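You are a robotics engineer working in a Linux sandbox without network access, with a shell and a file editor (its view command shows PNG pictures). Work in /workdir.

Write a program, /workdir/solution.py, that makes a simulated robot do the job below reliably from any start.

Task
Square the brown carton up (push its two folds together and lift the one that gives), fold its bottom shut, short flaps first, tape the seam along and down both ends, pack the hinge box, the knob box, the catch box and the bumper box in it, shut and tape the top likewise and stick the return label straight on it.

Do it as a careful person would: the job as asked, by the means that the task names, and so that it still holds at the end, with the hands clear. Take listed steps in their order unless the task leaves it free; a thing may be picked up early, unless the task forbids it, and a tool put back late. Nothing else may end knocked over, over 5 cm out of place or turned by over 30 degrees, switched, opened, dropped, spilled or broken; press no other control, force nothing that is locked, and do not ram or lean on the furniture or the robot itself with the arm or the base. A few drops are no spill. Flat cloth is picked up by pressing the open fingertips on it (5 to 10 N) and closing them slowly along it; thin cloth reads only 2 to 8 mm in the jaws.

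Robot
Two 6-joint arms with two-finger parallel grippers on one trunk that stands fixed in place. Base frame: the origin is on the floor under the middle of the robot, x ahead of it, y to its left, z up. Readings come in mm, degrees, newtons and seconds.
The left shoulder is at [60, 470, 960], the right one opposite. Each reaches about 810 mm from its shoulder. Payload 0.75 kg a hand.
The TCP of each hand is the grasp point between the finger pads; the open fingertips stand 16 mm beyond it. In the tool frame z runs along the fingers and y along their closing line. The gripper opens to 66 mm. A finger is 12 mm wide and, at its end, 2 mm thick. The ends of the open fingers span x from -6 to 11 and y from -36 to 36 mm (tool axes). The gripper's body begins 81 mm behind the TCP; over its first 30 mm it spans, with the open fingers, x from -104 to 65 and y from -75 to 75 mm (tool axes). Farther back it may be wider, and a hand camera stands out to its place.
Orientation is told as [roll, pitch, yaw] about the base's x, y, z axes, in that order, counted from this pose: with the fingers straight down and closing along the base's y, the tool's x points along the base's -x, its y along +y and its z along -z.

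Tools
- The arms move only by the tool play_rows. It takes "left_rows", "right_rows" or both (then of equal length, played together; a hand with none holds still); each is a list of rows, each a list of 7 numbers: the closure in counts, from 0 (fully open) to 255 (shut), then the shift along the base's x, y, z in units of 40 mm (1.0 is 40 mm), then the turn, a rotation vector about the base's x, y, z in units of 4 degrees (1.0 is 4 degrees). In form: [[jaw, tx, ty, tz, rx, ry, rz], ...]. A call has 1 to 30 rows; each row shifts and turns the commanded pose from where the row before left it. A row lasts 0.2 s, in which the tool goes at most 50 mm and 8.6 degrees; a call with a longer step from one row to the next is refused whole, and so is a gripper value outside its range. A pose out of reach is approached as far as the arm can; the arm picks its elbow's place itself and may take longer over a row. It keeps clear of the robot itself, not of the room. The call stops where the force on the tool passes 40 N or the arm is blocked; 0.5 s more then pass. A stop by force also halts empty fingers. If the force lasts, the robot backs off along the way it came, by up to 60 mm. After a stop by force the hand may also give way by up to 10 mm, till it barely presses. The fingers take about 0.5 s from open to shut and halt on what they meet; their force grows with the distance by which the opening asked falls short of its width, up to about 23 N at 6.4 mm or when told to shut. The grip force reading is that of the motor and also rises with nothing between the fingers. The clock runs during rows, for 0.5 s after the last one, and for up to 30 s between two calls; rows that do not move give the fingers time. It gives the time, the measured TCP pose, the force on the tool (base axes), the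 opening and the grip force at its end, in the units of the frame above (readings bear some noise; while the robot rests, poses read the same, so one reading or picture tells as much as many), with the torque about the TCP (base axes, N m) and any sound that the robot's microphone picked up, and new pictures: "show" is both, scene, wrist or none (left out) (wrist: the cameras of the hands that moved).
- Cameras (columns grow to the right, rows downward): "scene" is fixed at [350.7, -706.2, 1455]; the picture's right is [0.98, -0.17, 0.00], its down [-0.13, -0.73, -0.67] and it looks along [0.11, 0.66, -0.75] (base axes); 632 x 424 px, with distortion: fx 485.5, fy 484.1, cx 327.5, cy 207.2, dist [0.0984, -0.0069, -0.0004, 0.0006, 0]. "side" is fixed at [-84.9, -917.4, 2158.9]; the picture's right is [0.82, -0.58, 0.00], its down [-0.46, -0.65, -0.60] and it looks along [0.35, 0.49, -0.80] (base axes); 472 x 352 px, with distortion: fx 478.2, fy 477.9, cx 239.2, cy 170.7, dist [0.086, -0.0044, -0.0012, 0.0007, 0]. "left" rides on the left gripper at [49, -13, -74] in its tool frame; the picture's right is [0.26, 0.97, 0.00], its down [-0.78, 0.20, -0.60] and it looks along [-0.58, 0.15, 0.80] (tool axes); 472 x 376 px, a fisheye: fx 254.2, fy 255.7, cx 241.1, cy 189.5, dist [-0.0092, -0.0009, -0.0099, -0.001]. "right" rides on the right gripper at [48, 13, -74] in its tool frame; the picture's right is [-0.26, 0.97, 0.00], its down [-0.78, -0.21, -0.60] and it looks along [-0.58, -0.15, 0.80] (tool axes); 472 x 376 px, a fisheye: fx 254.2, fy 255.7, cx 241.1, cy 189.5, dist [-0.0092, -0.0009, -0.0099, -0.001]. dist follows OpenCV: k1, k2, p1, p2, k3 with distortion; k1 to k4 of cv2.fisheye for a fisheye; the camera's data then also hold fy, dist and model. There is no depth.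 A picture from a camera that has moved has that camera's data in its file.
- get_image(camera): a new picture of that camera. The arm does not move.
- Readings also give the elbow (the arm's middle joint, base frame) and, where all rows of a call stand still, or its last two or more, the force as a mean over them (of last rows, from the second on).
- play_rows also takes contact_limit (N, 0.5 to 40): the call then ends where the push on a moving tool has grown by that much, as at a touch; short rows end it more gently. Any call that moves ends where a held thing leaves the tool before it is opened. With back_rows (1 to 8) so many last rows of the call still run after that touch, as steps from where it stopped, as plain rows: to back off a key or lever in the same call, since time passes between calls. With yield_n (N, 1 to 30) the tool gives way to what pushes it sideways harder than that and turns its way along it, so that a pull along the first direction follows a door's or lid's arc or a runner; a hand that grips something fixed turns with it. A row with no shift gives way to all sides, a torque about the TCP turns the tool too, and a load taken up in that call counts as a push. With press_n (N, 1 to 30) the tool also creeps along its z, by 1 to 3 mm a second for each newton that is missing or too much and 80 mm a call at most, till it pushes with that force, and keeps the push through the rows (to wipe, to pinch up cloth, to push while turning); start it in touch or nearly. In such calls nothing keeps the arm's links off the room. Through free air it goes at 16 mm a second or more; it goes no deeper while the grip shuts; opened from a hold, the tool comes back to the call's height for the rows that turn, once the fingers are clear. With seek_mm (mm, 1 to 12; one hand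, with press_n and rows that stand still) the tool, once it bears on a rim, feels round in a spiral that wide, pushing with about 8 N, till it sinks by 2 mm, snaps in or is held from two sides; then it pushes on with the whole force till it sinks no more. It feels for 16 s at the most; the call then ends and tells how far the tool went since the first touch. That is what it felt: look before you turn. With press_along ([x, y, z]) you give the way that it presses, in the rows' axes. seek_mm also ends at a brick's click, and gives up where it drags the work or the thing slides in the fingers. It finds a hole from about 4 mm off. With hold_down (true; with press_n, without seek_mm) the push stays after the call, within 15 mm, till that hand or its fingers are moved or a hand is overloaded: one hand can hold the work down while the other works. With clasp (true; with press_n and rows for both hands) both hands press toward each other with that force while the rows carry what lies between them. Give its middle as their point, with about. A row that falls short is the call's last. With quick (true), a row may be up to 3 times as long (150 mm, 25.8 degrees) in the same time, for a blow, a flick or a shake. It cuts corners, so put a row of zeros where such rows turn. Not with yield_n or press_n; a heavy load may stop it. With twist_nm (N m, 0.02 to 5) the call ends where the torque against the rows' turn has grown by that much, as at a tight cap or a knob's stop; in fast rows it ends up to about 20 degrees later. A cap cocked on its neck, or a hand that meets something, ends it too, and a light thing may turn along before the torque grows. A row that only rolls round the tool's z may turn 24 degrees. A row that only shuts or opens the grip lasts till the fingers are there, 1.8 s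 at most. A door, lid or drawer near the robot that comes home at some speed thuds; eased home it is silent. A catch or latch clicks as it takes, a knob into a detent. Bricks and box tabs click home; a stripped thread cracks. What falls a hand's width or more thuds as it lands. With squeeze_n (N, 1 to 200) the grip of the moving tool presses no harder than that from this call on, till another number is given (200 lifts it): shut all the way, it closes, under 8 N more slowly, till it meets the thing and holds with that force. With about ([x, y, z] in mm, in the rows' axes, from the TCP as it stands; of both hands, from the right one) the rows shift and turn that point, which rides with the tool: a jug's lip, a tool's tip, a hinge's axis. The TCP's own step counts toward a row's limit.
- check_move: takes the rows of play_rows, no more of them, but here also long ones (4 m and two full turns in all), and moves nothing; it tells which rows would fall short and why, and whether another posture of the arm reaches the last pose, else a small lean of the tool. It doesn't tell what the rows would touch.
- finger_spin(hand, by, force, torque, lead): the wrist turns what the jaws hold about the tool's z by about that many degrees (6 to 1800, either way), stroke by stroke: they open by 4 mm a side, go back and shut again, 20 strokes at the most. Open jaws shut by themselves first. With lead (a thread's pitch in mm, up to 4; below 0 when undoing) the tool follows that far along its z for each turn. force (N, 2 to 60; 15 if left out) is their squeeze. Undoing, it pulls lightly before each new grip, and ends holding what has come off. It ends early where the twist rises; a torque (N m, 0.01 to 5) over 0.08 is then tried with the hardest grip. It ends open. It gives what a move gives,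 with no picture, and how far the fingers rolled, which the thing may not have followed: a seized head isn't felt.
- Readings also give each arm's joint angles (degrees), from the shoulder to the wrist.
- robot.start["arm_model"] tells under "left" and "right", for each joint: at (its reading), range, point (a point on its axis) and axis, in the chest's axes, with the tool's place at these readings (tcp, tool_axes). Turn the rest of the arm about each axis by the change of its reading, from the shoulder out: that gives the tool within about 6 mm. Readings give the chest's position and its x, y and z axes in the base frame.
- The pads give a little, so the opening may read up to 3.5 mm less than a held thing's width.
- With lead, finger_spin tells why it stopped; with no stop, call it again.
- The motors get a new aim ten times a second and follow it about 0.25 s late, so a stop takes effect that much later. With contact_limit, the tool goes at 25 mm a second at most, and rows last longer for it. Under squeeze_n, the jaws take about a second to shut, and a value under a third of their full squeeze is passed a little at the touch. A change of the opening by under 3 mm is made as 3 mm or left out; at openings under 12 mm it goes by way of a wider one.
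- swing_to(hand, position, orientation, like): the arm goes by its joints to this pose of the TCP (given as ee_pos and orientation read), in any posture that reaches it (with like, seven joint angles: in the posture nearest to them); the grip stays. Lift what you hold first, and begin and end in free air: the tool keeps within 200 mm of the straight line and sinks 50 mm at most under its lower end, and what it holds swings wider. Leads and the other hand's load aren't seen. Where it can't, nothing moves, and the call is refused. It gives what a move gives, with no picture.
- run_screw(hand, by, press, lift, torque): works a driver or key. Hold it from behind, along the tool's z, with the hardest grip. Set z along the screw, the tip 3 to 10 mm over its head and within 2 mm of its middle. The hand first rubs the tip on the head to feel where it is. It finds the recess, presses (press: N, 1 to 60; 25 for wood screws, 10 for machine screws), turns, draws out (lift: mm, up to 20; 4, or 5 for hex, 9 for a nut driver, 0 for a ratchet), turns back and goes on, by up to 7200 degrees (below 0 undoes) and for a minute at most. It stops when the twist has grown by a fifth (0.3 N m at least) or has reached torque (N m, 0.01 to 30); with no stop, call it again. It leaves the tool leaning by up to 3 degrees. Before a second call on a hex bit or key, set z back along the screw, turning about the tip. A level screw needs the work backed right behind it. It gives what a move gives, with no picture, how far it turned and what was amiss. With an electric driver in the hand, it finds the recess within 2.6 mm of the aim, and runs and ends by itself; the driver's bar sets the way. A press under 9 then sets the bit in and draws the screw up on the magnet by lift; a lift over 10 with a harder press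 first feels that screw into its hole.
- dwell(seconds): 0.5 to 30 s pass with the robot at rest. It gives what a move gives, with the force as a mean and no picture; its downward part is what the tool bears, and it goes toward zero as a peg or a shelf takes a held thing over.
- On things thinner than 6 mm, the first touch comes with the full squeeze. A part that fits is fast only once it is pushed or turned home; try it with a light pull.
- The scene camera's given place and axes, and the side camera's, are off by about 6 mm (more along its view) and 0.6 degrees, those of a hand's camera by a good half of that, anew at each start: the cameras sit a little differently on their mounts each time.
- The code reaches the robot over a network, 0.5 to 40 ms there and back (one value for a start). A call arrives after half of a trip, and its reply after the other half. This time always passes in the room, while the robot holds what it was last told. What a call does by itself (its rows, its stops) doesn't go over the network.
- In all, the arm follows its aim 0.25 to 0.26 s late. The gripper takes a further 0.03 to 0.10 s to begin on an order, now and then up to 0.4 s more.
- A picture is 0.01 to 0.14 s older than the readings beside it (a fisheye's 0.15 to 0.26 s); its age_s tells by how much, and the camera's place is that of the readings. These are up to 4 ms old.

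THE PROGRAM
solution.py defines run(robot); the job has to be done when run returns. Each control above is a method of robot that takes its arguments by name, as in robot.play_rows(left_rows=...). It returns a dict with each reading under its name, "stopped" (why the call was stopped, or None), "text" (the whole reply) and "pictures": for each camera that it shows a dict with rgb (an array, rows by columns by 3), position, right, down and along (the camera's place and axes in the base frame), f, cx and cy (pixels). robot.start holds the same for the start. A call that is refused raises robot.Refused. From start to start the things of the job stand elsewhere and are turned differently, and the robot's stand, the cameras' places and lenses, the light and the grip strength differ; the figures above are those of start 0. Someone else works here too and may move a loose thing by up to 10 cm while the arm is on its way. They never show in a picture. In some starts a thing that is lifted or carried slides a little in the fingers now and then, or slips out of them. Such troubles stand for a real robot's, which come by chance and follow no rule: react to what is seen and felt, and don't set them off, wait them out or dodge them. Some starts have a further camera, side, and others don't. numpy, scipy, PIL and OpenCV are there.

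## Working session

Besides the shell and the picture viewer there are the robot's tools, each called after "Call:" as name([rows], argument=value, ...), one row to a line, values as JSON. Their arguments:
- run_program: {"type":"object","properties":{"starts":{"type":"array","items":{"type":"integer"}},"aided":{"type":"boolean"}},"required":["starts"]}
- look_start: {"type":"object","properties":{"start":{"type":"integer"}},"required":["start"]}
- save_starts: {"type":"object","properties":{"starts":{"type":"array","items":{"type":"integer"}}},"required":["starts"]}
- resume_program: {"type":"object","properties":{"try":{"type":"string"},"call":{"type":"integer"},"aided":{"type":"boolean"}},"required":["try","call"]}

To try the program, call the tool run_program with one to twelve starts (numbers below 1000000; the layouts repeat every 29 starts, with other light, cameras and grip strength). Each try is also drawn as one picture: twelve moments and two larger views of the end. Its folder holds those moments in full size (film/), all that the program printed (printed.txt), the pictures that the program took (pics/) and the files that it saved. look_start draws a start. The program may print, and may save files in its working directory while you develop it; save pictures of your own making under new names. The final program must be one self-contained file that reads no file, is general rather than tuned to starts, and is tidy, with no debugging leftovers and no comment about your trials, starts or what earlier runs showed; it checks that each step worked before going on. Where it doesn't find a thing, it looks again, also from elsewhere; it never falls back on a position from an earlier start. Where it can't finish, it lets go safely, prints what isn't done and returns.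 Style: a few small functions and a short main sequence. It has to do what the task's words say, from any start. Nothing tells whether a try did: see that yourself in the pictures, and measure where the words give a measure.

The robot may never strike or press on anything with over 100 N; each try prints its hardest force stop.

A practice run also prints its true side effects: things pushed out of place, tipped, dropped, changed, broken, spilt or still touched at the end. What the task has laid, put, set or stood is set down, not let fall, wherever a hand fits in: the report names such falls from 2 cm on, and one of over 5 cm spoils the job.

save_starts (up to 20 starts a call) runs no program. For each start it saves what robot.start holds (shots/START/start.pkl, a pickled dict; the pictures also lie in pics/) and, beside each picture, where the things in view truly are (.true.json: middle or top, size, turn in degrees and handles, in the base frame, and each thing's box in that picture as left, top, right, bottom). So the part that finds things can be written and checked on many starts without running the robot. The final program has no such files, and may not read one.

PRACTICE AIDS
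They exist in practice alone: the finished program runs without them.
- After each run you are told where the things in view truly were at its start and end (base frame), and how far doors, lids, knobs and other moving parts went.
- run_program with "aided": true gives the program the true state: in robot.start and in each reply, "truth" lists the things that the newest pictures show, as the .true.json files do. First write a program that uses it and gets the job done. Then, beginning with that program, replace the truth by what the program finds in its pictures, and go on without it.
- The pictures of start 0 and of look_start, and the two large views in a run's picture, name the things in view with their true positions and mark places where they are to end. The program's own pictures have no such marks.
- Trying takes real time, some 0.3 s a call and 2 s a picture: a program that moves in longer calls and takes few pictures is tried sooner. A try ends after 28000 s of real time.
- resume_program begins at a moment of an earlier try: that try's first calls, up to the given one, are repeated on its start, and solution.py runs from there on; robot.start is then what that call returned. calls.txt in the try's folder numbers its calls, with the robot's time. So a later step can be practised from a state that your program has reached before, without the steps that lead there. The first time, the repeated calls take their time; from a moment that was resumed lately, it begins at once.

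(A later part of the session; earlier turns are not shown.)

```bash
cd /workdir; cat s/7flaps.py s/8pack.py
```

```text
# ---------------------------------------------------------------- standing the carton up

# How far the upper flaps (near, far, left, right) are folded in.
UNFOLDED, WIDE_OPEN, AJAR, SHUT_TOP = (0, 0, 0, 0), (0, -46, 0, 0), (53, 53, 90, 90), (90, 90, 90, 90)


def find_lying(views, near, end):
    """The squared carton on its front wall, with its far end this far from the middle of its walls."""
    fit = find(lambda x, y, yaw, angle: lying_carton(x, y, yaw, angle, end), CARD, (*near.pose, 90), views, 130, range(-40, 41, 10), (8,))
    if sure(fit, 0.75, 40) and abs(fit.values[3] - 90) < 15:
        return Frame(*fit.values[:3], (227, 254, 157))


def find_upright(views, near, top, *states):
    """The standing carton, whose upper flaps are about as in one of the states."""
    fit = max((find(upright_carton, CARD, (*near.pose, 0, top, *state), views, 130, range(-40, 41, 10), (1.5, 1, 10, 10, 10, 10), tries=1)
               for state in states), key=lambda fit: fit.score)
    if sure(fit, 0.7, 40):
        F = Frame(*fit.values[:2], fit.values[2] + fit.values[3] / 2, (227, 157, top))
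        F.flaps = fit.values[5:]
        return F


def watching(job, hand, height):
    """From where the left hand sees the carton's left end, and the right hand its near side."""
    return (*gaze(job.carton.at(0, 0, height - 60), 370, *((-50, 35) if hand is job.left else (45, 28))), OPEN)


def view_carton(job, height):
    job.fly({h: watching(job, h, height) for h in job.hands}, height + 40)
    return job.look("left", "right", *job.fixed)


def see_lying(job, end):
    found = find_lying(view_carton(job, 157), job.carton, end)
    job.carton = found or job.carton
    return found


def see_upright(job, top, *states):
    for _ in range(2):
        found = find_upright(view_carton(job, top + 76), job.carton, top, *states)
        if found:
            job.carton = found
            return found
        job.carton = job.carton.towards(job.spot, 1)
    raise Failed("the carton is not seen standing")


def work_spot(job):
    """Where both hands reach all of the standing carton."""
    def worth(F):
        room, firm = gap(F, job.things(job.carton)), job.inside([F.at(-113, -78, 0)])
        return min(room, 20) + min(firm + 45, 0) - 0.2 * np.linalg.norm(F.pose - (380, -75, -50))
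    return max((Frame(x, y, -50, (227, 157, 0)) for x in range(380, 411, 5) for y in range(-110, -60, 5)), key=worth)


def swinging(A, B, twist, dip, length):
    """The right hand takes the lying carton by its upper near flap, lets it hang, and stands it at B; it then is that long under the fingers."""
    def at(share, w, z, down, jaw=SHUT):
        F = A.towards(B, share)
        return F.at(5, w, z), turn(F.u, -down) @ tool(F.yaw + 90 + twist, 90, -90), jaw
    hang, before = np.hypot(length, 150), at(0, -112, 160, dip, OPEN)
    return [drawn_back(before, 55), before, at(0, -110, 180, dip), at(0, -98, 210, dip + 5), at(0, -75, min(250, hang + 10), dip + 18),
            at(0.15, -45, hang + 14, 60), at(0.55, -20, hang + 24, 68), at(1, -8, hang + 24, 76), at(1, -8, hang - 2, 76),
            at(1, 28, (hang + length) / 2 + 2, 76), at(1, 66, length - 2, 76)]


def plan_stand(A, B, length):
    ways = [(swinging(A, B, twist, dip, length), 0.2 * abs(dip - 25) + 0.1 * abs(twist - 10)) for twist in range(-20, 31, 10) for dip in (20, 30, 40)]
    return max(ways, key=lambda way: min(ease("right", way[0]), 15) - way[1])[0]


def stand_up(job, end):
    """Stands the lying carton on its far end, which is this far from the middle of its walls."""
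    hand, length = job.right, 111 + end
    way = plan_stand(job.carton, job.spot, length)
    job.park(job.left)
    job.fly({hand: way[0]}, 175)
    job.move({hand: way[1]}, speed=80)
    job.move({hand: way[2]}, speed=40, rest=2)
    tell(job, 'pinched', job.carton, 'r')
    if hand.width < 1:
        raise Failed("the fingers missed the carton's flap")
    job.move({hand: way[3:8]}, speed=110)
    job.move({hand: way[8:]}, speed=70)
    job.grip(hand, jaw_for(33))
    job.settle({hand: drawn_back(hand.aim, 55)})
    job.carton = job.spot


def clasping(job, w, *points):
    """Both hands' way points on the end walls: each is the carton's place, a height, a gap to the walls and a force.
    The fingers are rolled, as only their flanks have a hold on card."""
    return {h: [pushing(h.name, at_tip(F.at(end * (113 + out), w, z), tool(F.yaw + 90 + 75 * end, 41, 35 * end), SHUT), -end * force * F.u)
                for F, z, out, force in points] for h, end in zip(job.hands, (-1, 1))}


def carry_carton(job, w, *points):
    """Clasps the carton between the shut fingertips, takes it through some places and heights, and lets it go."""
    (F, z), (G, z1) = points[0], points[-1]
    job.fly({h: way[0] for h, way in clasping(job, w, (F, z + 70, 45, 0)).items()}, z + 70)
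    job.settle(clasping(job, w, (F, z, 22, 0)), 100)
    job.move(clasping(job, w, (F, z, 0, 0), (F, z, 0, 7)), speed=50, rest=1)
    tell(job, 'clasped', F)
    for point in points[1:]:
        job.move(clasping(job, w, (*point, 0, 7)), speed=60, spin=20, rest=3)
        tell(job, 'carried', F)
        if np.linalg.norm(job.left.tip() - job.right.tip()) < 215:
            raise Failed("the carton has slipped from between the hands")
    job.settle(clasping(job, w, (G, z1, 5, 0), (G, z1 + 6, 25, 0), (G, z1 + 85, 45, 0)), 80)


def lay_down(job):
    """Lifted by the near upper corners of its end walls, the carton swings over, and comes down on its far wall."""
    F = job.carton
    carry_carton(job, -45, (F, 130), (F, 195), (F, 123))
    job.carton = F.moved(0, -50, (227, 254, 157))
    if not see_lying(job, 54):
        raise Failed("the carton is not seen lying")


def line_up(job, top, *states):
    """Looks at the standing carton, and brings it to the work spot if it is not there. It is lifted if it stands on its flaps."""
    for _ in range(4):
        F, z = see_upright(job, top, *states), top - 15
        if np.linalg.norm(F.c - job.spot.c) < 16 and abs(F.yaw - job.spot.yaw) < 6:
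            return F
        lift = 12 * (top > RIM)
        carry_carton(job, 0, (F, z), *[(F.towards(job.spot, k), z + lift) for k in (0, 0.5, 1)], (job.spot, z))
        job.carton = job.spot
    raise Failed("the carton could not be brought to its place")


# ---------------------------------------------------------------- folding the flaps

def fold_short_flaps(job, top):
    """Each hand pushes a short flap over, and then squeezes it against its wall between the fingers till the crease has set."""
    F, ends = job.carton, dict(zip(job.hands, (-1, 1)))
    axes = {h: max((tool(F.yaw + 90 + 90 * end, 20, roll) for roll in (90, -90)), key=lambda R: -abs(joints(h.name, F.at(110 * end, 0, top), R)[5]))
            for h, end in ends.items()}

    def at(h, inwards, up, width=66):
        return at_tip(F.at(ends[h] * (109 - inwards), 0, top - 4 + up), axes[h], jaw_for(width), aside=width / 2)
    both = lambda *points: {h: [at(h, *p) for p in points] for h in ends}
    job.fly({h: at(h, -35, 55) for h in ends}, top + 95)
    job.move(both((-3, 55), (16, 52), (37, 41), (48, 20), (49, 3), (45, -15), (40, -35, 62)), speed=70)
    tell(job, 'over', F)
    for point in ((35, -45, 50), (28, -48, 37), (21, -48, 24))[:2 if top == RIM else 3]:
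        with suppress(Failed):  # the robot may take the yielding flap for a thing that has left its fingers
            job.move(both(point), speed=40, rest=2, squeeze_n=6)
    job.wait(15 if top == RIM else 10)
    tell(job, 'held', F)
    job.settle(both((38, -35), (42, -15), (42, 5), (22, 38), (-35, 60)), 100)
    job.move({h: h.aim for h in ends}, rest=1, squeeze_n=200)


def on_flap(F, hand, angle, radius, force=0.0):
    """The shut fingertips on the outside of the far (left hand) or near (right hand) long flap, bent in by an angle."""
    side, R = (1, tool(F.yaw - 45, 45)) if hand.name == "left" else (-1, tool(F.yaw + 90, 38))
    along, into = cos(angle) * UP - side * sin(angle) * F.v, -sin(angle) * UP - side * cos(angle) * F.v
    return pushing(hand.name, at_tip(F.at(0, side * 76.5, F.size[2]) + radius * along - 4 * into, R, SHUT), force * into)


def fold_long_flaps(job, top):
    """Both hands push the long flaps over together, and hold them down till the creases have set."""
    F, (left, right) = job.carton, job.hands
    both = lambda *points: {h: [on_flap(F, h, *p) for p in points] for h in job.hands}
    behind = min(F.flaps[1], 0) - 22
    job.fly({left: on_flap(F, left, behind, 66), right: on_flap(F, right, -20, 66)}, top + 95)
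    if behind < -30:
        job.move({left: [on_flap(F, left, angle, 62) for angle in np.linspace(behind, -10, 4)]}, speed=70)
    job.move(both((0, 60, 0), (10, 60, 4), (25, 60, 6), (45, 58, 6.5), (65, 54, 7), (80, 48, 8), (91, 48, 8)), speed=60)
    job.wait(7 if behind > -30 else 25)
    tell(job, 'held', F)
    job.settle(both((80, 50, 5), (60, 56), (40, 66), (25, 95)), 100)


def shut(job, top):
    """Folds the flaps that are seen to stand, short ones first."""
    fars = (0, WIDE_OPEN[1]) if top == RIM else (0,)
    states = [(0, far, left, right) for far in fars for left in (0, 90) for right in (0, 90)] + [AJAR, SHUT_TOP, (0, 53, 90, 90), (53, 0, 90, 90)]
    for _ in range(6):
        flaps = line_up(job, top, *states).flaps
        if min(flaps[2:]) < 55:
            fold_short_flaps(job, top)
        elif min(flaps[:2]) < 35:
            fold_long_flaps(job, top)
        else:
            return
    raise Failed("the flaps do not stay folded")


# ---------------------------------------------------------------- packing

FLOOR, TILT = 7.5, 20
# For each box: how far ahead of its middle it is taken, where along the carton it is set down, and where to its near side is pushed.
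STOWING = {"catch": (9, 26, 67), "bumper": (6, -26, -71), "hinge": (18, -28, -24), "knob": (16, 24, None)}


def open_wide(job):
    """The right hand holds the near wall while the left bends the far flap outwards, so that a hand fits in, and then draws the carton aside."""
    F, (left, right), aside = job.carton, job.hands, Frame(395, -145, -50, job.carton.size)
    bending = lambda *points: [at_tip(F.at(0, w, RIM + up), turn(F.u, -lean) @ tool(F.yaw, 38), SHUT) for w, up, lean in points]
    R = max((tool(F.yaw + 90, 4, roll) for roll in (90, -90)), key=lambda R: slack("right", F.at(0, -74, RIM), R))
    job.park(left)
    job.fly({right: (F.at(0, -79, RIM + 110), R, OPEN)}, RIM + 100)
    job.move({right: (F.at(0, -74, RIM + 9), R)}, speed=100)
    job.grip(right, SHUT)
    job.fly({left: bending((55, 100, 10))[0]}, RIM + 100)
    tell(job, 'pinched', F)
    job.move({left: bending((55, 62, 10), (80, 58, 10), (112, 44, 18), (132, 18, 25), (135, 0, 25))}, speed=55)
    job.wait(6)
    tell(job, 'out', F)
    job.settle({left: bending((120, 40, 25), (95, 110, 20))}, 100)
    job.move({right: (aside.at(0, -74, RIM + 9), turn(UP, aside.yaw - F.yaw) @ R)}, speed=70)
    job.grip(right, jaw_for(33))
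    job.settle({right: drawn_back(right.aim, 105)})
    job.carton = aside
    if see_upright(job, RIM, UNFOLDED, WIDE_OPEN).flaps[1] > -30:
        raise Failed("the far flap is not bent outwards")


def taking(name, box, floor=0.0):
    """The right hand's grasp of a box for packing."""
    return grasp(box, 180 * (abs(wrap(box.yaw - 55)) > 90), TILT, 0, STOWING[name][0], floor)


def handy(job, name, F):
    """How well the right hand can take a box from this place."""
    carton = job.carton.moved(0, 25, (227, 207, RIM + 76))
    things = [carton, *job.things(job.boxes[name], job.carton)]
    return merit(job.right, taking(name, F), things) + 2 * min(gap(F, things) - 10, 0) + 2 * min(job.inside(F.footprint()[[0, 4, -5, -1]]) - 8, 0)


def handing_places(job, name):
    places = [Frame(x, y, yaw, job.boxes[name].size) for x in range(290, 480, 15) for y in range(40, 150, 10) for yaw in (40, 55, 70)]
    return sorted(((handy(job, name, F) - 0.01 * np.linalg.norm(F.pose - (350, 90, 60)), F) for F in places), key=lambda place: -place[0])[:20]


def stow(job, name):
    """Lowers the held box into the carton, lets it go on the floor and pushes it aside. False if it has left the fingers."""
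    hand, size, (ahead, s, push) = job.right, job.boxes[name].size, STOWING[name]

    def at(s, up):
        F = job.carton
        return taking(name, Frame(*F.at(s, 31 - ahead, 0)[:2], F.yaw + 90, size), FLOOR + up)
    job.fly({hand: at(0, 205)}, 215)
    job.carton = F = find_upright(job.look("right", *job.fixed), job.carton, RIM, WIDE_OPEN)
    if not F:
        raise Failed("the carton is not seen below the box")
    job.settle({hand: at(0, 190)})
    inbox(job, name, 'over')
    if not holding(hand, size[1]):
        return False
    job.settle({hand: [at(0, 110), at(0.3 * s, 62), at(s, 48)]}, 90)
    inbox(job, name, 'in')
    job.move({hand: at(s, -2)}, speed=50, rest=1)
    inbox(job, name, 'down')
    job.grip(hand, jaw_for(min(size[1] + 10, 66)))
    job.move({hand: at(s, 32)}, speed=80)
    inbox(job, name, 'free')
    if push:
        way = np.sign(s)
        track = [(-8 * way, 52, 0), (-8 * way, 17, 5), ((push - 8 * way) / 2, 17, 20), (push, 17, 25), (push - 12 * way, 25, 20), (0, 60, 0)]
        job.grip(hand, SHUT)
        job.move({hand: [at_tip(F.at(s, 27, z), turn(F.v, -way * lean) @ tool(F.yaw + 90, TILT)) for s, z, lean in track]}, speed=70)
        inbox(job, name, 'pushed')
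    job.settle({hand: [at(0, 70), at(0, 190)]})
    inbox(job, name, 'out')
    return True


def pack_box(job, name):
    """The left hand brings a box to where the right hand takes it."""
    for _ in range(6):
        if handy(job, name, job.boxes[name]) < handing_places(job, name)[0][0] - 12:
            carry(job, name, lambda: handing_places(job, name))
        job.park(job.left)
        if pick_box(job, job.right, name, lambda box: taking(name, box), 195) and stow(job, name):
            del job.boxes[name]
            return
    raise Failed(f"the {name} box could not be packed")
```

```bash
cd /workdir; cat s/8tape.py s/8xlabel.py s/9run.py
```

```text
# ---------------------------------------------------------------- taping

def gun_grasp(gun, raised_by=0.0, tilt=8.0, clear=0.0):
    """The right hand on the tape gun's handle, which is raised by an angle while the gun's nose stays in its place on the table.
    The grasp is shallow: the hand ends up on the gun's other side when the gun swings down, and the hold is then deep."""
    return gun.at(150 - 240 * cos(raised_by), -17, 43 + 240 * sin(raised_by) - 37 * sin(raised_by) ** 2 + clear), tool(gun.yaw, tilt)


def gun_axes(F, pitch):
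    """The gun's axes when it hangs along the seam, with its handle leaning ahead by pitch."""
    return turn(F.v, pitch) @ np.column_stack([-UP, -F.u, F.v])


def see_held_gun(job):
    """Notes how the gun sits in the fingers now: the roller's place and the gun's axes, in the tool's axes."""
    (view,), (p, R), held = job.look("right"), job.right.pose, job.held

    def shifted(slide, across, swing, pitch):
        G = held[1] @ spun(vec(0, swing, pitch))
        return G @ (held[0] @ held[1] + (slide, 0, across)), G
    fit = Fit(lambda *by: p + (shifted(*by)[0] + HANDLE @ shifted(*by)[1].T) @ R.T, np.zeros(4), (15, 15, 8, 6),
              [view], [view.shows(["blue"])], (50, 40, 30, 20, 14, 8, 8, 5, 5))
    job.held = shifted(*fit.values)
    say('   held', fm(fit.values, 1), '%.2f/%d' % (fit.share, fit.agreed), fm(job.held[0] @ job.held[1]), 'a%.0f' % np.degrees(np.arctan2(*job.held[1][::2, 0])))
    if not sure(fit, 0.5, 50):
        raise Failed("the tape gun is not seen in the fingers")


def hang_gun(job):
    """Eases the grip for a moment, so that the gun hangs straight down."""
    hand, R = job.right, tool(job.carton.yaw + 90, 48)
    job.move({hand: (vec(380, -420, 1140), R)}, speed=120, spin=30)
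    job.grip(hand, SHUT, rest=12, squeeze_n=6)
    job.grip(hand, SHUT, rest=5, squeeze_n=200)
    G = R.T @ gun_axes(job.carton, 0)
    job.held = G @ (245, -33.3, 3), G


def take_gun(job):
    hand = job.right
    job.gun = find_gun(hover(job, hand, gun_grasp(job.gun), job.carton.size[2] + 70), job.gun) or search(job, find_gun)
    job.gun_rest, pose = job.gun_rest or job.gun, gun_grasp(job.gun)
    job.fly({hand: raised(pose, 50)}, 60)
    job.move({hand: pose}, speed=80)
    job.grip(hand, SHUT)
    if not holding(hand, 22):
        job.grip(hand, OPEN)
        job.gun_rest = None
        raise Failed("the fingers missed the tape gun")
    job.move({hand: [(pose[0] + 120 * UP + 30 * job.gun.u, pose[1]), raised(pose, 300)]}, speed=120)


def rolling(job, s, z, pitch, ahead=0.0, down=0.0, w=0.0):
    """The right hand's way point that has the roller at s and z from the middle of the carton's top, and presses it ahead and down."""
    F, (offset, axes) = job.carton, job.held
    G, roller, force = gun_axes(F, pitch), F.at(s, w + 0.6 * down, F.size[2] + z), ahead * F.u - down * UP
    R = G @ axes.T
    p = roller - R @ offset
    torque = np.cross(roller - p, force) + np.cross(G @ (125, 22, 0), 3.5 * UP)
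    return pushing("right", (p, turn(F.v, 0.004 * torque @ F.v) @ R), force + 3.5 * UP, torque)


def bracing(F, s, w, z, jaw, force=0.0, twist=45):
    return pushing("left", at_tip(F.at(s, w, F.size[2] + z), tool(F.yaw - twist, 50), jaw), -force * UP)


def roll(job, *points, speed=45):
    """Moves the roller through the points, and tells whether tape was heard to unroll. Halfway down a wall it may part."""
    heard = job.move({job.right: [rolling(job, *point) for point in points]}, speed, 25, rest=1)
    gun_look(job, fm(points[-1]) + " " + heard.replace(", ", "") + " rd " + fm(roller(job)))
    if "snap" in heard and all(point[1] >= -30 for point in points):
        raise Failed("the tape broke")
    return "rip" in heard


def tack(job, s, z, to, pitch, forces):
    """Rolls a short way on an end wall, harder each time, till the tape takes. Gives that force."""
    for force in forces:
        if roll(job, (s, z, pitch, np.sign(force)), (s, z, pitch, force), (s, to, pitch, force)):
            return force
    raise Failed("the tape does not stick")


def roller(job):
    """Where the roller is, from the middle of the carton's top."""
    p, R = job.right.pose
    return job.carton.of(p + R @ job.held[0]) - job.carton.size[2] * UP


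def steer(job, s, z, pitch):
    """Brings the roller to a place in free air against the tape's pull."""
    aim = vec(s, z)
    for _ in range(4):
        roll(job, (*aim, pitch))
        miss = (s, z) - roller(job)[::2]
        if abs(miss).max() < 4:
            return
        aim += np.clip(miss, -12, 12)


def mount_top(job):
    """Lifts the roller from the left wall over the edge, and sets it down on the seam."""
    for extra in (0, 10):
        roll(job, (-126, -6, -10, 0.5), (-124, 14 + extra, -5, 0.5))
        see_held_gun(job)
        steer(job, -100 + extra, 23 + extra, 2)
        roll(job, (-100 + extra, 15, 5, 0.7, 9))
        if roller(job)[2] > 4:
            return
    raise Failed("the roller does not get over the carton's edge")


def lay_tape(job):
    """While the left hand holds the flaps down, the gun rolls up the left wall, along the seam and down the right wall, and cuts."""
    F, (left, right) = job.carton, job.hands
    job.fly({left: bracing(F, 60, 0, 70, OPEN, 0, 30)}, F.size[2] + 60)
    job.move({left: [bracing(F, 60, 0, 30, OPEN, 3, 35), bracing(F, 60, 0, 5, OPEN, 12)]}, speed=60)
    high = RIM + FLAP - F.size[2]
    round_the_end = [(-60, high + 10, 0, 0, 0, -190), (-165, high, -5, 0, 0, -130), (-160, high - 20, -10), (-145, -20, -12), (-145, -58, -12)]
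    job.settle({right: [rolling(job, *point) for point in round_the_end]}, 130, 25)
    see_held_gun(job)
    force = tack(job, -126, -60, -48, -12, (6.5, 8, 9.5)) + 1
    roll(job, (-126, -34, -12, force))
    lifted = F.of(right.pose[0] + gun_axes(F, -12) @ job.held[1].T @ job.held[0])[2] - F.size[2] + 34
    roll(job, (-126, -8 - lifted, -12, force))
    mount_top(job)
    roll(job, (-74, 15, 6, 1.2, 10))
    job.move({left: [bracing(F, 60, 0, 22, OPEN), bracing(F, 40, 70, 25, SHUT, 0, 55), bracing(F, 0, 58, 20, SHUT, 0, 55)]}, speed=80)
    job.move({left: bracing(F, 0, 58, 5, SHUT, 15, 55)}, speed=50)
    if not roll(job, (90, 15, 10, 1.2, 10), speed=60):
        raise Failed("the tape does not follow the seam")
    roll(job, (110, 15, 12, 1.2, 9), (124, 12, 15, 0.7, 3), (140, 5, 20), (144, -8, 50))
    see_held_gun(job)
    steer(job, 138, -17, 72)
    force = tack(job, 126, -20, -32, 72, (-7, -9, -11))
    roll(job, (126, -58, 72, force, 0.7))
    roll(job, (142, -52, 72))


def leave_carton(job):
    """Takes the gun away, which parts the tape, and then the hand that holds the carton."""
    s = roller(job)[0]
    way = [(155, -30, 52), (185, 30, 20), (185, 40, 0, 0, 0, -100)] if s > 118 else [(s - 10, 45, 0), (s - 10, 45, 0, 0, 0, -150)]
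    job.move({job.right: [rolling(job, *point) for point in way]}, 70, 25)
    job.settle({job.left: raised(job.left.pose, 50)})


def put_gun(job):
    """Sets the gun's nose on the table where it was, and lays the handle down."""
    hand, place = job.right, job.gun_rest.moved(-15, 0)
    hang_gun(job)
    job.settle({hand: [gun_grasp(place, 75, 48, 70), gun_grasp(place, 68, 70, 40)]}, 120, 25)
    job.move({hand: [gun_grasp(place, *step) for step in ((62, 68), (50, 56), (35, 42), (20, 28), (8, 16), (0, 10))]}, 90, 25)
    job.grip(hand, OPEN)
    job.shift(hand, 90 * UP)
    job.gun, job.gun_rest = job.gun_rest, None


def tape_marks(view, F, places):
    """How much more orange than the card beside it the picture is at each place (s, z), on both sides of the carton's middle line."""
    level = np.log(cv2.GaussianBlur(view.rgb, (0, 0), 1) + 4)
    pixels = view.pixels(np.array([[F.at(s, w, F.size[2] + z) for w in (-58, -46, -5, 5, 46, 58)] for s, z in places]))
    tone = sample(level[..., 0] - level[..., 2], pixels)
    return tone[:, 2:4].min(1) - np.median(tone[:, [0, 1, 4, 5]])


def taped(job):
    """Whether tape is seen along the seam and down both ends."""
    F, ends = job.carton, dict(zip(job.hands, (-1, 1)))
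    job.fly({h: (*gaze(F.at(100 * end, 0, F.size[2]), 270, -50 if end < 0 else 90, 48), OPEN) for h, end in ends.items()}, F.size[2] + 50)
    views = job.look("left", "right", *job.fixed)
    job.carton = F = find_upright(views, F, F.size[2], SHUT_TOP) or F
    seam = np.max([tape_marks(view, F, [(s, 0) for s in range(-100, 101, 20)]) for view in views], axis=0)
    legs = [tape_marks(view, F, [(end * 113.5, -z) for z in (12, 20, 28, 36)]) for view, end in zip(views, (-1, 1))]
    say('   tape', ' | '.join(fm(100 * m) for m in (seam, *legs)))
    return min(*seam, *np.ravel(legs)) > 0.12


def tape(job, top):
    shut(job, top)
    F = job.carton
    job.park(job.left)
    take_gun(job)
    try:
        hang_gun(job)
        see_held_gun(job)
        job.fly({job.left: watching(job, job.left, top + 76)}, top + 116)
        seen = find_upright(job.look("left", *job.fixed), F, top, F.flaps) or F
        if np.linalg.norm(seen.pose - F.pose) > 15:
            job.carton = seen
            raise Failed("the carton has moved")
        try:
            lay_tape(job)
        finally:
            leave_carton(job)
    finally:
        if holding(job.right, 24):
            put_gun(job)
    if not taped(job):
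        raise Failed("the tape is not seen all along the seam and down both ends")


# ---------------------------------------------------------------- the label

LABEL_TILT, BITE, BESIDE = 60, 14, 30


def take_label(job):
    """The left hand pinches the end of the label that stands out from the feeder, and peels it off. Gives the roll of the fingers."""
    hand = job.left

    def at(roll, w, z, jaw):
        return at_tip(job.feeder.at(0, w - 83, 75 + z), tool(job.feeder.yaw + 90, LABEL_TILT, roll), jaw)
    roll, views = max((90, -90), key=lambda roll: merit(hand, at(roll, 0, 0, OPEN), [job.carton])), []
    job.park(job.right)
    for w, z, go in ((-70, 130, lambda path: job.fly(path, 130)), (-50, 60, job.settle)):
        go({hand: at(roll, w, z, OPEN)})
        views += job.look("left")
    job.feeder = find_feeder(views, job.feeder) or search(job, find_feeder)
    job.fly({hand: at(roll, -40, 50, jaw_for(28))}, 60)
    job.settle({hand: at(roll, -22, 2, jaw_for(28))}, 90)
    job.move({hand: at(roll, BITE, -1, jaw_for(28))}, speed=40, rest=1)
    job.move({hand: at(roll, BITE, 5, SHUT)}, rest=3)
    label_tell(job, 'shut', job.feeder)
    job.move({hand: [at(roll, BITE - 5, 20, SHUT), at(roll, BITE - 20, 50, SHUT)]}, speed=40)
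    job.settle({hand: at(roll, -50, 140, SHUT)}, 80)
    label_tell(job, 'off', job.feeder)
    if find_feeder(job.look("left", *job.fixed), job.feeder, 20):
        raise Failed("the label is still on its feeder")
    return roll


def lay_label(job, roll):
    """The left hand lays the label on the far flap, free end first, and lets go while the right holds it down. The right then rubs it on."""
    F, (left, right) = job.carton, job.hands
    held = lambda s, z, jaw=SHUT: at_tip(F.at(s, BESIDE, RIM + z), tool(F.yaw, LABEL_TILT, roll), jaw)
    on = lambda s, w, z, force=0: pushing("right", at_tip(F.at(s, BESIDE + w, RIM + z), tool(F.yaw + 130, 30), SHUT), -force * UP)
    job.fly({left: held(-15, 110)}, RIM + 60)
    job.move({left: [held(-15, 68), held(-24, 55), held(-35, 35), held(-40, 20), held(-42, 12)]}, speed=35, rest=1)
    label_tell(job, 'down', F)
    job.fly({right: on(30, 0, 40)}, RIM + 40)
    job.move({right: [on(30, 0, 3), on(30, 0, 0, 7), on(5, 0, 0, 7)]}, speed=40, rest=1)
    job.move({left: held(-42, 11, jaw_for(14))}, speed=30, rest=2)
    job.move({left: [held(-80, 11, jaw_for(14)), held(-100, 20)]}, speed=35)
    job.move({left: pushing("left", held(-100, 2), -14 * UP)}, speed=40, rest=1)
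    label_tell(job, 'back', F)
    strokes = [on(s, w, z, force) for w in (0, -25, 25) for end in (-62, 62) for s, z, force in ((0, 12, 0), (0, 0, 6), (end, 0, 6), (end, 12, 0))]
    job.move({right: [on(5, 0, 12), *strokes, on(62, 0, 60)]}, speed=60)
    job.move({left: held(-110, 60)})
    label_tell(job, 'wiped', F)


def label_top(job):
    """The carton is drawn aside, which leaves room before the feeder."""
    job.spot = Frame(400, -190, -50)
    line_up(job, RIM, SHUT_TOP)
    lay_label(job, persist(job, take_label))
    views = view_carton(job, RIM + 40)
    F = find_upright(views, job.carton, RIM, SHUT_TOP) or job.carton
    fit = find(label_shape(RIM + 2), ["white"], F.moved(0, BESIDE).pose + (0, 0, 90), views, 50, range(-20, 21, 10), hiding=())
    say('   label', fm(F.of(vec(*fit.values[:2], 0))[:2]), '%.1f %.2f/%d' % (fit.values[2] - F.yaw - 90, fit.share, fit.agreed))
    if not sure(fit, 0.3, 20) or abs(wrap(fit.values[2] - F.yaw - 90, 0, 180)) > 8:
        raise Failed("the label is not seen straight on the carton")


# ---------------------------------------------------------------- the job

def withdraw(job):
    """Sets down what a hand still holds, and takes both hands away."""
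    for hand in job.hands:
        with suppress(Failed):
            if hand.width > 8 and hand.jaw == SHUT:
                for _ in range(4):
                    job.move({hand: hand.pose}, rest=28, press_n=3, press_along=[0, 0, -1])
                    job.note(job.reply, True)
                job.grip(hand, OPEN)
            elif hand.width > 0.8:
                job.grip(hand, min(hand.jaw, jaw_for(25)))
            job.settle({hand: [drawn_back(hand.aim, 25), within_reach(hand.name, *above(*drawn_back(hand.aim, 25), 190))]}, 100)
    with suppress(Failed):
        job.park(*job.hands)


def persist(job, step, *args):
    """Does a step; where it goes wrong, the hands draw back and it is begun anew."""
    for _ in range(2):
        try:
            return step(job, *args)
        except Failed as trouble:
            print(f"Trying again: {trouble}.")
            withdraw(job)
    return step(job, *args)


def square_up(job):
    see_flat(job, job.carton)
    bring_round(job)
    flat = job.carton
    square(job)
    if not see_lying(job, 127):
        job.carton = flat
        raise Failed("the carton is not square")


def set_upright(job, end, top):
    job.spot = work_spot(job)
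    if see_lying(job, end):
        stand_up(job, end)
    line_up(job, top, UNFOLDED)


def turn_over(job):
    persist(job, lay_down)
    persist(job, set_upright, 54, RIM)


def pack(job):
    persist(job, open_wide)
    for name in BOXES:
        persist(job, pack_box, name)


STEPS = {"find the things": survey,
         "clear the work place": lambda job: persist(job, make_room),
         "square the carton": lambda job: persist(job, square_up),
         "stand it bottom up": lambda job: persist(job, set_upright, 127, RIM + FLAP),
         "shut and tape the bottom": lambda job: persist(job, tape, RIM + FLAP),
         "turn it over": turn_over,
         "pack the boxes": pack,
         "shut and tape the top": lambda job: persist(job, tape, RIM),
         "stick the label on": label_top}


def run(robot):
    job, steps = Job(robot), list(STEPS)
    try:
        while steps:
            STEPS[steps[0]](job)
            del steps[0]
        job.park(*job.hands)
        print("The carton is packed, taped and labelled.")
    except Failed as trouble:
        withdraw(job)
        print(f"Gave up because {trouble}. Not done: {', '.join(steps)}.")
```

```bash
cd /workdir; cat d/dev.py d/hooks.py; cat lg.sh tp.sh; ls; ls runs/110_start0 | head -30
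```

```text
# ================================================================ dev only
import builtins, json, pickle, io, base64, zlib, time, sys
np.set_printoptions(precision=0, suppress=True, linewidth=200)
def say(*a):
    with open('log.txt', 'a') as f: builtins.print(*a, file=f)
print = lambda *a: (say(*a), builtins.print(*a))
def fm(v, d=0): return ','.join(f'{x:.{d}f}' for x in v)
CALLS, NOW, KNOWN, LAST, RESUME = [0], {}, {}, {}, None
def take_truth(r):
    if 'truth' in r:
        NOW.clear(); NOW.update({t['name'].replace('brown carton ', ''): t for t in r['truth']}); KNOWN.update(NOW)
class Spy:
    def __init__(s, robot): s._r = robot; s.start = robot.start; s.Refused = robot.Refused; take_truth(robot.start)
    def __getattr__(s, n):
        f = getattr(s._r, n)
        def g(**k):
            r = f(**k); CALLS[0] += 1; take_truth(r); LAST.update(r)
            fr = sys._getframe(1); where = []
            while fr and len(where) < 3:
                c = fr.f_code
                if c.co_filename == g.__code__.co_filename and c.co_name not in ('move', 'look', '<listcomp>', 'w', 'fly', 'shift', 'grip', 'wait', '<lambda>', '_checked', 'settle'): where.append(f'{c.co_name}:{fr.f_lineno - c.co_firstlineno}')
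                fr = fr.f_back
            if r.get('stopped'): say(f'  #{CALLS[0]} STOP', where[:2], str(r['stopped'])[:130])
            extra = {key: str(r[key])[:200] for key in r if not key.startswith(('left_', 'right_', 'chest', 'left joints', 'right joints', 'stop')) and key not in ('taken', 'text', 'time_s', 'truth', 'pictures')}
            if extra and set(extra) != {'heard'} or extra and extra['heard'].replace('rip', '').strip(', '): say(f'  #{CALLS[0]}', where[0], extra)
            if 'out of reach' in r.get('text', '') and n == 'play_rows': say('  REACH', where[:2], r['left_joint angles'], r['right_joint angles'])
            rig = LAST.get('rig')
            with open('truth.jsonl', 'a') as fh:
                fh.write(json.dumps({'call': CALLS[0], 'fn': n, 'where': where, 'cam': k.get('camera'), 'hands': [a[0] for a in k if a.endswith('_rows')], 'stopped': r.get('stopped'), 'heard': r.get('heard'), 'truth': r.get('truth'),
                    **({'cal': rig.calibration.errors[:2, 6:].tolist(), 'target': [h.target[0].tolist() for h in rig.hands]} if rig else {}),
                    **{a: r[a] for a in r if a.endswith(('ee_pos', 'orientation', 'angles', 'force', 'width', 'torque', 'time_s'))}}) + '\n')
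            return r
        return g
class Pk(pickle.Pickler):
    def persistent_id(s, o):
        if isinstance(o, Spy): return 'robot'
        if isinstance(o, type) and globals().get(o.__name__) is o and o.__module__ == Frame.__module__: return o.__name__
def dumps(o):
    b = io.BytesIO(); Pk(b, 4).dump(o); return zlib.compress(b.getvalue(), 1)
def loads(b, robot=None):
    u = type('U', (pickle.Unpickler,), {'persistent_load': lambda s, n: robot if n == 'robot' else globals()[n]})
    return u(io.BytesIO(zlib.decompress(b))).load()
View.__getstate__ = lambda s: {k: v for k, v in s.__dict__.items() if k != 'rgb'}
View.__setstate__ = lambda s, d: (s.__dict__.update(d), setattr(s, 'rgb', np.float32(d['data']['rgb'])))[0]
def mark(rig, tag):
    first, rig.first = rig.first, []
    open(f'ck_{CALLS[0]}.bin', 'wb').write(dumps((rig, CALLS[0], KNOWN))); rig.first = first
    say(f'[{tag}] #{CALLS[0]} t={LAST.get("time_s", 0):.0f}', state())
def state(T=None):
    T = NOW if T is None else T; s = ''
    for n in sorted(T):
        t = T[n]
        if 'now' in t and abs(t['now']) > 1.5 and n != 'back wall' and not (n == 'right wall' and 'left wall' in T): s += ' ' + ''.join(w[0] for w in n.replace('back', 'K').split()) + f"={t['now']:.0f}"
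    for n in ('brown carton', 'inside'):
        if n in T: t = T[n]; s += f" {n[-6:]}:{fm(t.get('centre', t.get('top')))} y{t['yaw']:.0f}" + (f" t{t['tilt']}" if t.get('tilt') else '')
    return s
def begin(robot):
    spy = Spy(robot)
    if RESUME:
        rig, CALLS[0], known = loads(base64.b64decode(RESUME), spy); KNOWN.update({**known, **NOW})
    else: rig = globals().get('Job', Rig)(spy)
    LAST['rig'] = rig
    return rig
def watch(*names):
    for name in names:
        def wrapper(f, name=name):
            def w(rig, *a, **k):
                try: return f(rig, *a, **k)
                except Failed as e: say('  FAILED', name, e); raise
                finally: mark(rig, name + ''.join(' ' + x for x in a if isinstance(x, str)))
            return w
        if name in globals(): globals()[name] = wrapper(globals()[name])
def _flat():
    t = KNOWN['back wall']; u = unit(np.cross(UP, t['axis'])); u *= -np.sign(u[1]); c = vec(*t['centre']) - 75 * u
    return vec(*c[:2], bearing(u))
def _obj(n):
    t = KNOWN.get(n); return t and vec(*t.get('centre', t.get('top'))[:2], t['yaw'])
FINDS, FITS = [0], []
_find = find
def find(*a, **k):
    f = _find(*a, **k); LAST['fit'] = f; FITS.append(f)
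    return f
def hook_find(name, truth):
    if name not in globals(): return
    f = globals()[name]
    def w(*a, **k):
        FITS.clear(); FINDS[0] += 1; blob = dumps((name, a, k, NOW)); r = f(*a, **k); fit = LAST['fit']
        open(f'find_{CALLS[0]}_{FINDS[0]}.bin', 'wb').write(blob)
        try: t = truth(*a)
        except Exception: t = None
        F = r[0] if isinstance(r, tuple) else r
        fit = max(FITS, key=lambda f: f.score)
        d = None if t is None or F is None else F.pose - t
        if d is not None: d[2] = wrap(d[2], 0, 180)
        if F is None or d is None or name not in QUIET or abs(d).max() > 15 or fit.share < (0.5 if name == 'find_feeder' else 0.8):
            say(f'  #{CALLS[0]}_{FINDS[0]}', name[5:], a[0] if isinstance(a[0], str) else '', F and fm(F.pose), 'err', d is not None and fm(d), '%.2f/%d' % (fit.share, fit.agreed), fm(fit.values[3:]))
        return r
    globals()[name] = w
QUIET = {'find_box', 'find_gun', 'find_flat', 'find_feeder', 'find_lying', 'find_upright'}
hook_find('find_flat', lambda *a: _flat())
hook_find('find_box', lambda n, *a: _obj(n + ' box'))
hook_find('find_gun', lambda *a: _obj('blue tape gun'))
hook_find('find_feeder', lambda *a: Frame(*_obj('return label')).moved(0, 26).pose)
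def tell(job, tag, F=None, hands='lr'):
    if not DETAIL[0]: return
    s = f'   {tag} #{CALLS[0]}'
    for h in job.hands:
        if h.name[0] in hands:
            o = (lambda p: F.of(p)) if F else (lambda p: p); z = o(np.zeros(3))
            s += f' {h.name[0]}: tip {fm(o(h.tip()))} e {fm(o(h.pose[0] - h.aim[0]) - z)} F {fm(o(h.force) - z)} w{h.width:.0f} |'
    say(s, state())
def boxes(tag=''):
    say('   ', tag, *[f"{n[0]}:{fm(t['centre'])} y{t['yaw']:.0f}" + (f" t{t['tilt']}" if t['tilt'] else '') for n in BOXES for t in [NOW.get(n + ' box')] if t])
_pick = pick_box
def pick_box(job, hand, name, *a):
    r = _pick(job, hand, name, *a); t = NOW.get(name + ' box')
    say(f'  #{CALLS[0]} pick', hand.name[0], name, r, 'w%.1f' % hand.width, t and ('in tool', fm((vec(*t['centre']) - hand.pose[0]) @ hand.pose[1]), 't', t['tilt'])); return r
watch('survey', 'carry', 'draw_nearer', 'make_room')
def _lying(*a):
    t = KNOWN['brown carton']; return vec(*t['centre'][:2], t['yaw'])
hook_find('find_lying', _lying)
watch('bring_round', 'square', 'stand_up')
def _upright(*a):
    T = NOW
    for p, q in (('left wall', 'right wall'),):
        if p in T and q in T:
            p, q = vec(*T[p]['centre']), vec(*T[q]['centre']); return vec(*((p + q) / 2)[:2], bearing(q - p))
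    t = KNOWN['inside']; return vec(*t['top'][:2], t['yaw'])
hook_find('find_upright', _upright)
watch('fold_short_flaps', 'fold_long_flaps')
from scipy.spatial import cKDTree
def _arm(name, p, R, jaw=0):
    q = joints(name, p, R); e = SHOULDER[name] + 305.9 * (sin(q[1] + 11.3) * heading(q[0]) + cos(q[1] + 11.3) * UP); w = p - 200 * R[:, 2]
    fore = np.array([w + k * (e - w) + 28 * d for k in np.linspace(0, 1, 10) for d in np.r_[np.eye(3), -np.eye(3)]])
    return np.vstack([p + np.vstack([BODY, FINGERS - np.sign(FINGERS[:, 1:2]) * vec(0, 33 * jaw / 255, 0)]) @ R.T, fore])
_move = Rig.move
def _checked(job, paths, *a, **k):
    P = {h: paths.get(h, (*h.aim, h.jaw)) for h in job.hands}; P = {h: [w] if isinstance(w, tuple) else w for h, w in P.items()}; least = (99, 0); sl = (99, 0, 0)
    for i in range(max(map(len, P.values()))):
        W = {h: (*w[min(i, len(w) - 1)], h.jaw)[:3] for h, w in P.items()}
        A, B = (_arm(h.name, *W[h]) for h in job.hands); least = min(least, (int(cKDTree(A).query(B)[0].min()), i))
        sl = min(sl, *((int(slack(h.name, *W[h])), h.name[0], i) for h in paths))
    if least[0] < 18 or sl[0] < 1: say(f'  #{CALLS[0] + 1} !! hands', least, 'slack', sl)
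    return _move(job, paths, *a, **k)
Rig.move = _checked
from scipy.optimize import least_squares
def gun_true(job):
    g = NOW.get('blue tape gun')
    if not g: return None
    c, h = vec(*g['centre']), vec(*g['handles'][0]); y = job.right.pose[1][:, 1] * LAST.get('gy', -1)
    def res(r):
        G = Rotation.from_rotvec(r).as_matrix(); ext = np.abs(G[2]) @ vec(307, 125, 58)
        return np.r_[G @ vec(-93.5, -17.5, 0) - (h - c), 10 * (G[:, 1] - y), np.degrees(np.arccos(G[2, 2])) - g['tilt'], 0.5 * (ext - (g['foot_top_z'][1] - g['foot_top_z'][0]))]
    x = unit(c - h); y0 = unit(y - (y @ x) * x)
    G = Rotation.from_rotvec(least_squares(res, Rotation.from_matrix(np.column_stack([x, y0, np.cross(x, y0)]) @ turn(UP, -10.6)).as_rotvec()).x).as_matrix()
    return c + G @ vec(141.5, -51, 0), G
def gun_tell(job, tag=''):
    LAST['gy'] = np.sign(tool(0, 0)[:, 1] @ vec(0, 1, 0)); g = gun_true(job); F = job.carton
    if not g: return say('   ', tag, 'no gun')
    try: T = _upright(); T = Frame(*T[:2], wrap(T[2], -45, 180))
    except Exception: T = F
    B = np.array([T.u, T.v, UP]); x, z = B @ g[1][:, 0], B @ g[1][:, 2]; p, R = job.right.pose
    say(f'   {tag} #{CALLS[0]} tr', fm(T.of(g[0]) - F.size[2] * UP), 'p%.0f s%.0f y%.0f' % (np.degrees(np.arctan2(-x[0], -x[2])), np.degrees(np.arcsin(z[2])), np.degrees(np.arctan2(-z[0], z[1]))),
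        'h', fm((g[0] - p) @ R), 'g', fm((g[0] - p) @ g[1]), 'a%.0f' % np.degrees(np.arctan2(*(g[1][:, 0] @ R)[::2])), 'F', fm(B @ job.right.force), 'w%.0f' % job.right.width)
watch('take_gun', 'put_gun')
DETAIL, GUN = [0], [0]
def gun_look(job, tag):
    if DETAIL[0] or GUN[0]: job.look('right'); gun_tell(job, tag)
watch('lay_tape')
watch('lay_down')
watch('open_wide', 'pack_box')
def inbox(job, name, tag):
    if not DETAIL[0]: return
    job.look('right'); F = job.carton
    try: T = _upright(); T = Frame(*T[:2], wrap(T[2], -45, 180))
    except Exception: T = F
    h = job.right
    say(f'   {tag} #{CALLS[0]} tip', fm(F.of(h.tip())), 'e', fm(F.of(h.pose[0]) - F.of(h.aim[0])), 'w%.0f' % h.width, 'dF', fm(F.of(T.c)[:2]), '%.0f' % (T.yaw - F.yaw),
        *[f"{n[0]}:{fm(T.of(vec(*t['centre'])) - BOXES[n][2] / 2 * UP)} y{wrap(t['yaw'] - T.yaw - 90, 0, 180):.0f}" + (f" t{t['tilt']}" if t['tilt'] else '') for n in BOXES for t in [NOW.get(n + ' box')] if t and abs(T.of(vec(*t['centre']))[:2]).max() < 115],
        *[f"{n[0]}={t['now']:.0f}" for n, t in NOW.items() if 'top flap' in n and abs(t['now']) > 3])
watch('lay_label', 'take_label')
def label_tell(job, tag, F, cams=('left', 'right')):
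    if not DETAIL[0]: return
    job.look(*cams[:1]); t = NOW.get('return label')
    if cams[1:]: job.look(*cams[1:]); t = NOW.get('return label') or t
    h = job.left
    say(f'   {tag} #{CALLS[0]} tip', fm(F.of(h.tip())), 'e', fm(F.of(h.pose[0]) - F.of(h.aim[0])), 'w%.1f' % h.width, 'F', fm(F.of(h.force + F.c)),
        t and ('label', fm(F.of(vec(*t['centre']))), 'y%.0f t%s' % (t['yaw'] - F.yaw, t.get('tilt')), t.get('size'), t.get('foot_top_z')))
#!/bin/bash
# lg.sh RUNDIRGLOB : compact log
cd /workdir; for D in runs/$1*; do echo "== $D"; sed 's/ [Kflr][bt]f=9[0-9]//g; s/ (the readings are from after the stop)//; s/; the commanded pose is now.*//; s/ inside:.*//; s/the force on the tool passed its limit/force/; s/stopped in //' $D/log.txt | grep -v '^\[step\|^== ' | cut -c1-${W:-150}; grep -A30 Traceback $D/printed.txt | tail -5 | cut -c1-200; ln -sfn /workdir/$D/pics /workdir/P; done
#!/bin/bash
# compact taping log
for D in runs/$1*; do echo "== $D"; grep ' rd \|snap\|FAILED lay\|tape \|STOP' $D/log.txt | grep -v "^Try\|^Gave\|^\[\|^==\|leave_carton\|'heard'" | sed 's/ #[0-9]* tr/ tr/; s/ p-\?[0-9]* s-\?[0-9]* y-\?[0-9]* h [-0-9,]* g [-0-9,]*//; s/ F [-0-9,]*//; s/rip/r/g; s/snap/S/g; s/^ *//' | cut -c1-${W:-70} | awk '{printf "%s | ", $0} /^(tape|FAILED)/{print ""; print ""}'; done
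P
P1
P2
P3
P4
__pycache__
base.py
d
e
exp
geo.py
last.sh
last_old.sh
lg.sh
mk.sh
mont.py
pics
runs
s
shots
solution.py
src
start0
sub.py
t_a.py
t_cal.py
t_cal2.py
t_cal3.py
t_cl.py
t_cl2.py
t_cl3.py
t_col.py
t_col2.py
t_f.py
t_f2.py
t_fit.py
t_g1.py
t_g2.py
t_g3.py
t_g4.py
t_gun.py
t_id.py
t_id2.py
t_js.py
t_k.py
t_kin.py
t_kp.py
t_kp2.py
t_lag.py
t_lay.py
t_lay2.py
t_p1.py
t_p2.py
t_p3.py
t_p4.py
t_p5.py
t_p6.py
t_pack.py
t_pack2.py
t_r1.py
t_r2.py
t_r3.py
t_r4.py
t_r5.py
t_s1.py
t_s2.py
t_shape.py
t_st.py
t_tape.py
t_tape2.py
t_truth.py
t_v1.py
t_view.py
t_x.py
tl.py
tp.sh
v
vis.py
calls.txt
ck_0.bin
ck_105.bin
ck_110.bin
ck_123.bin
ck_132.bin
ck_14.bin
ck_144.bin
ck_178.bin
ck_187.bin
ck_203.bin
ck_237.bin
ck_246.bin
ck_262.bin
ck_311.bin
ck_320.bin
ck_325.bin
ck_336.bin
ck_34.bin
ck_349.bin
ck_354.bin
ck_370.bin
ck_381.bin
ck_400.bin
ck_41.bin
ck_411.bin
ck_430.bin
ck_441.bin
ck_460.bin
ck_471.bin
```

```bash
cd /workdir; W=130 ./lg.sh 110_start8 | grep -v ' rd ' | head -50; W=130 ./lg.sh 110_start5 | head -40
```

```text
== runs/110_start8
  #14_5 box knob 485,281,-23 err -2,-3,4 0.71/135 
  #22 pick l bumper False w66.0 ('in tool', '53,-30,73', 't', 0)
  #24 pick l bumper False w66.0 ('in tool', '53,-29,146', 't', 0)
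  #27 STOP ['pick_box:8', 'pick_box:1'] row 6 (left hand): force at 40 N; the commanded
  FAILED carry a move was stopped: row 6 (left hand): force at 40 N
[carry bumper] #27 t=57  lw=2
  FAILED make_room a move was stopped: row 6 (left hand): force at 40 N
[make_room] #27 t=57  lw=2
Trying again: a move was stopped: row 6 (left hand): force at 40 N
  #36 STOP ['pick_box:9', 'pick_box:1'] row 2 (left hand): force at 40 N; the commanded
  FAILED carry a move was stopped: row 2 (left hand): force at 40 N
[carry bumper] #36 t=75  lw=2
  FAILED make_room a move was stopped: row 2 (left hand): force at 40 N
[make_room] #36 t=75  lw=2
Trying again: a move was stopped: row 2 (left hand): force at 40 N
  #45 STOP ['pick_box:9', 'pick_box:1'] row 3 (left hand): force at 52 N; the commanded
  FAILED carry a move was stopped: row 3 (left hand): force at 52 N
[carry bumper] #45 t=94  lw=2
  FAILED make_room a move was stopped: row 3 (left hand): force at 52 N
[make_room] #45 t=94  lw=2
Gave up because a move was stopped: row 3 (left hand): force at 52 N
== runs/110_start5
  #21 pick l knob True w51.4 ('in tool', '2,-1,20', 't', 0)
[carry knob] #25 t=53  lw=2 carton:434,-287,742 y-83
  #31 pick l hinge True w49.4 ('in tool', '-0,1,16', 't', 0)
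[carry hinge] #35 t=75  lw=2 carton:434,-287,742 y-83
[draw_nearer catch] #43 t=97  lw=2 carton:434,-287,742 y-83
  #49 pick l catch True w43.3 ('in tool', '2,0,13', 't', 0)
[carry catch] #53 t=119  lw=2 carton:434,-287,742 y-83
[draw_nearer bumper] #61 t=140  lw=2 carton:434,-287,742 y-83
[draw_nearer bumper] #69 t=160  lw=2 carton:434,-287,742 y-83
  #75 pick l bumper True w38.0 ('in tool', '-1,-3,9', 't', 0)
[carry bumper] #79 t=178  lw=2 carton:434,-287,742 y-83
[make_room] #79 t=178  lw=2 carton:434,-287,742 y-83
[bring_round] #109 t=234  lw=2 carton:477,-191,742 y-115
[square] #123 t=274  lw=84 carton:485,-189,742 y-116
  #128_21 lying  487,-188,-116 err 2,1,0 0.78/159 86
  #133_22 lying  487,-188,-116 err 2,1,0 0.79/157 86
[stand_up] #141 t=302  lw=81 carton:308,-123,866 y-49 t90
  #146_23 upright  None err False 0.62/137 -3,177,2,-1,-0,2
  #151_24 upright  None err False 0.61/134 -3,177,3,-2,-1,3
Trying again: the carton is not seen standing.
  #161_25 lying  None err False 0.24/46 88
  #166_26 upright  None err False 0.61/133 -3,177,2,-2,-1,3
  #171_27 upright  None err False 0.61/134 -3,177,2,-2,-0,3
Trying again: the carton is not seen standing.
  #181_28 lying  None err False 0.20/36 92
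  #186_29 upright  None err False 0.63/130 -3,177,1,1,0,1
  #191_30 upright  None err False 0.66/142 -3,177,2,-1,-0,2
Gave up because the carton is not seen standing. Not done: stand it bottom up, shut and tape the bottom, turn it over, pack the bo
```

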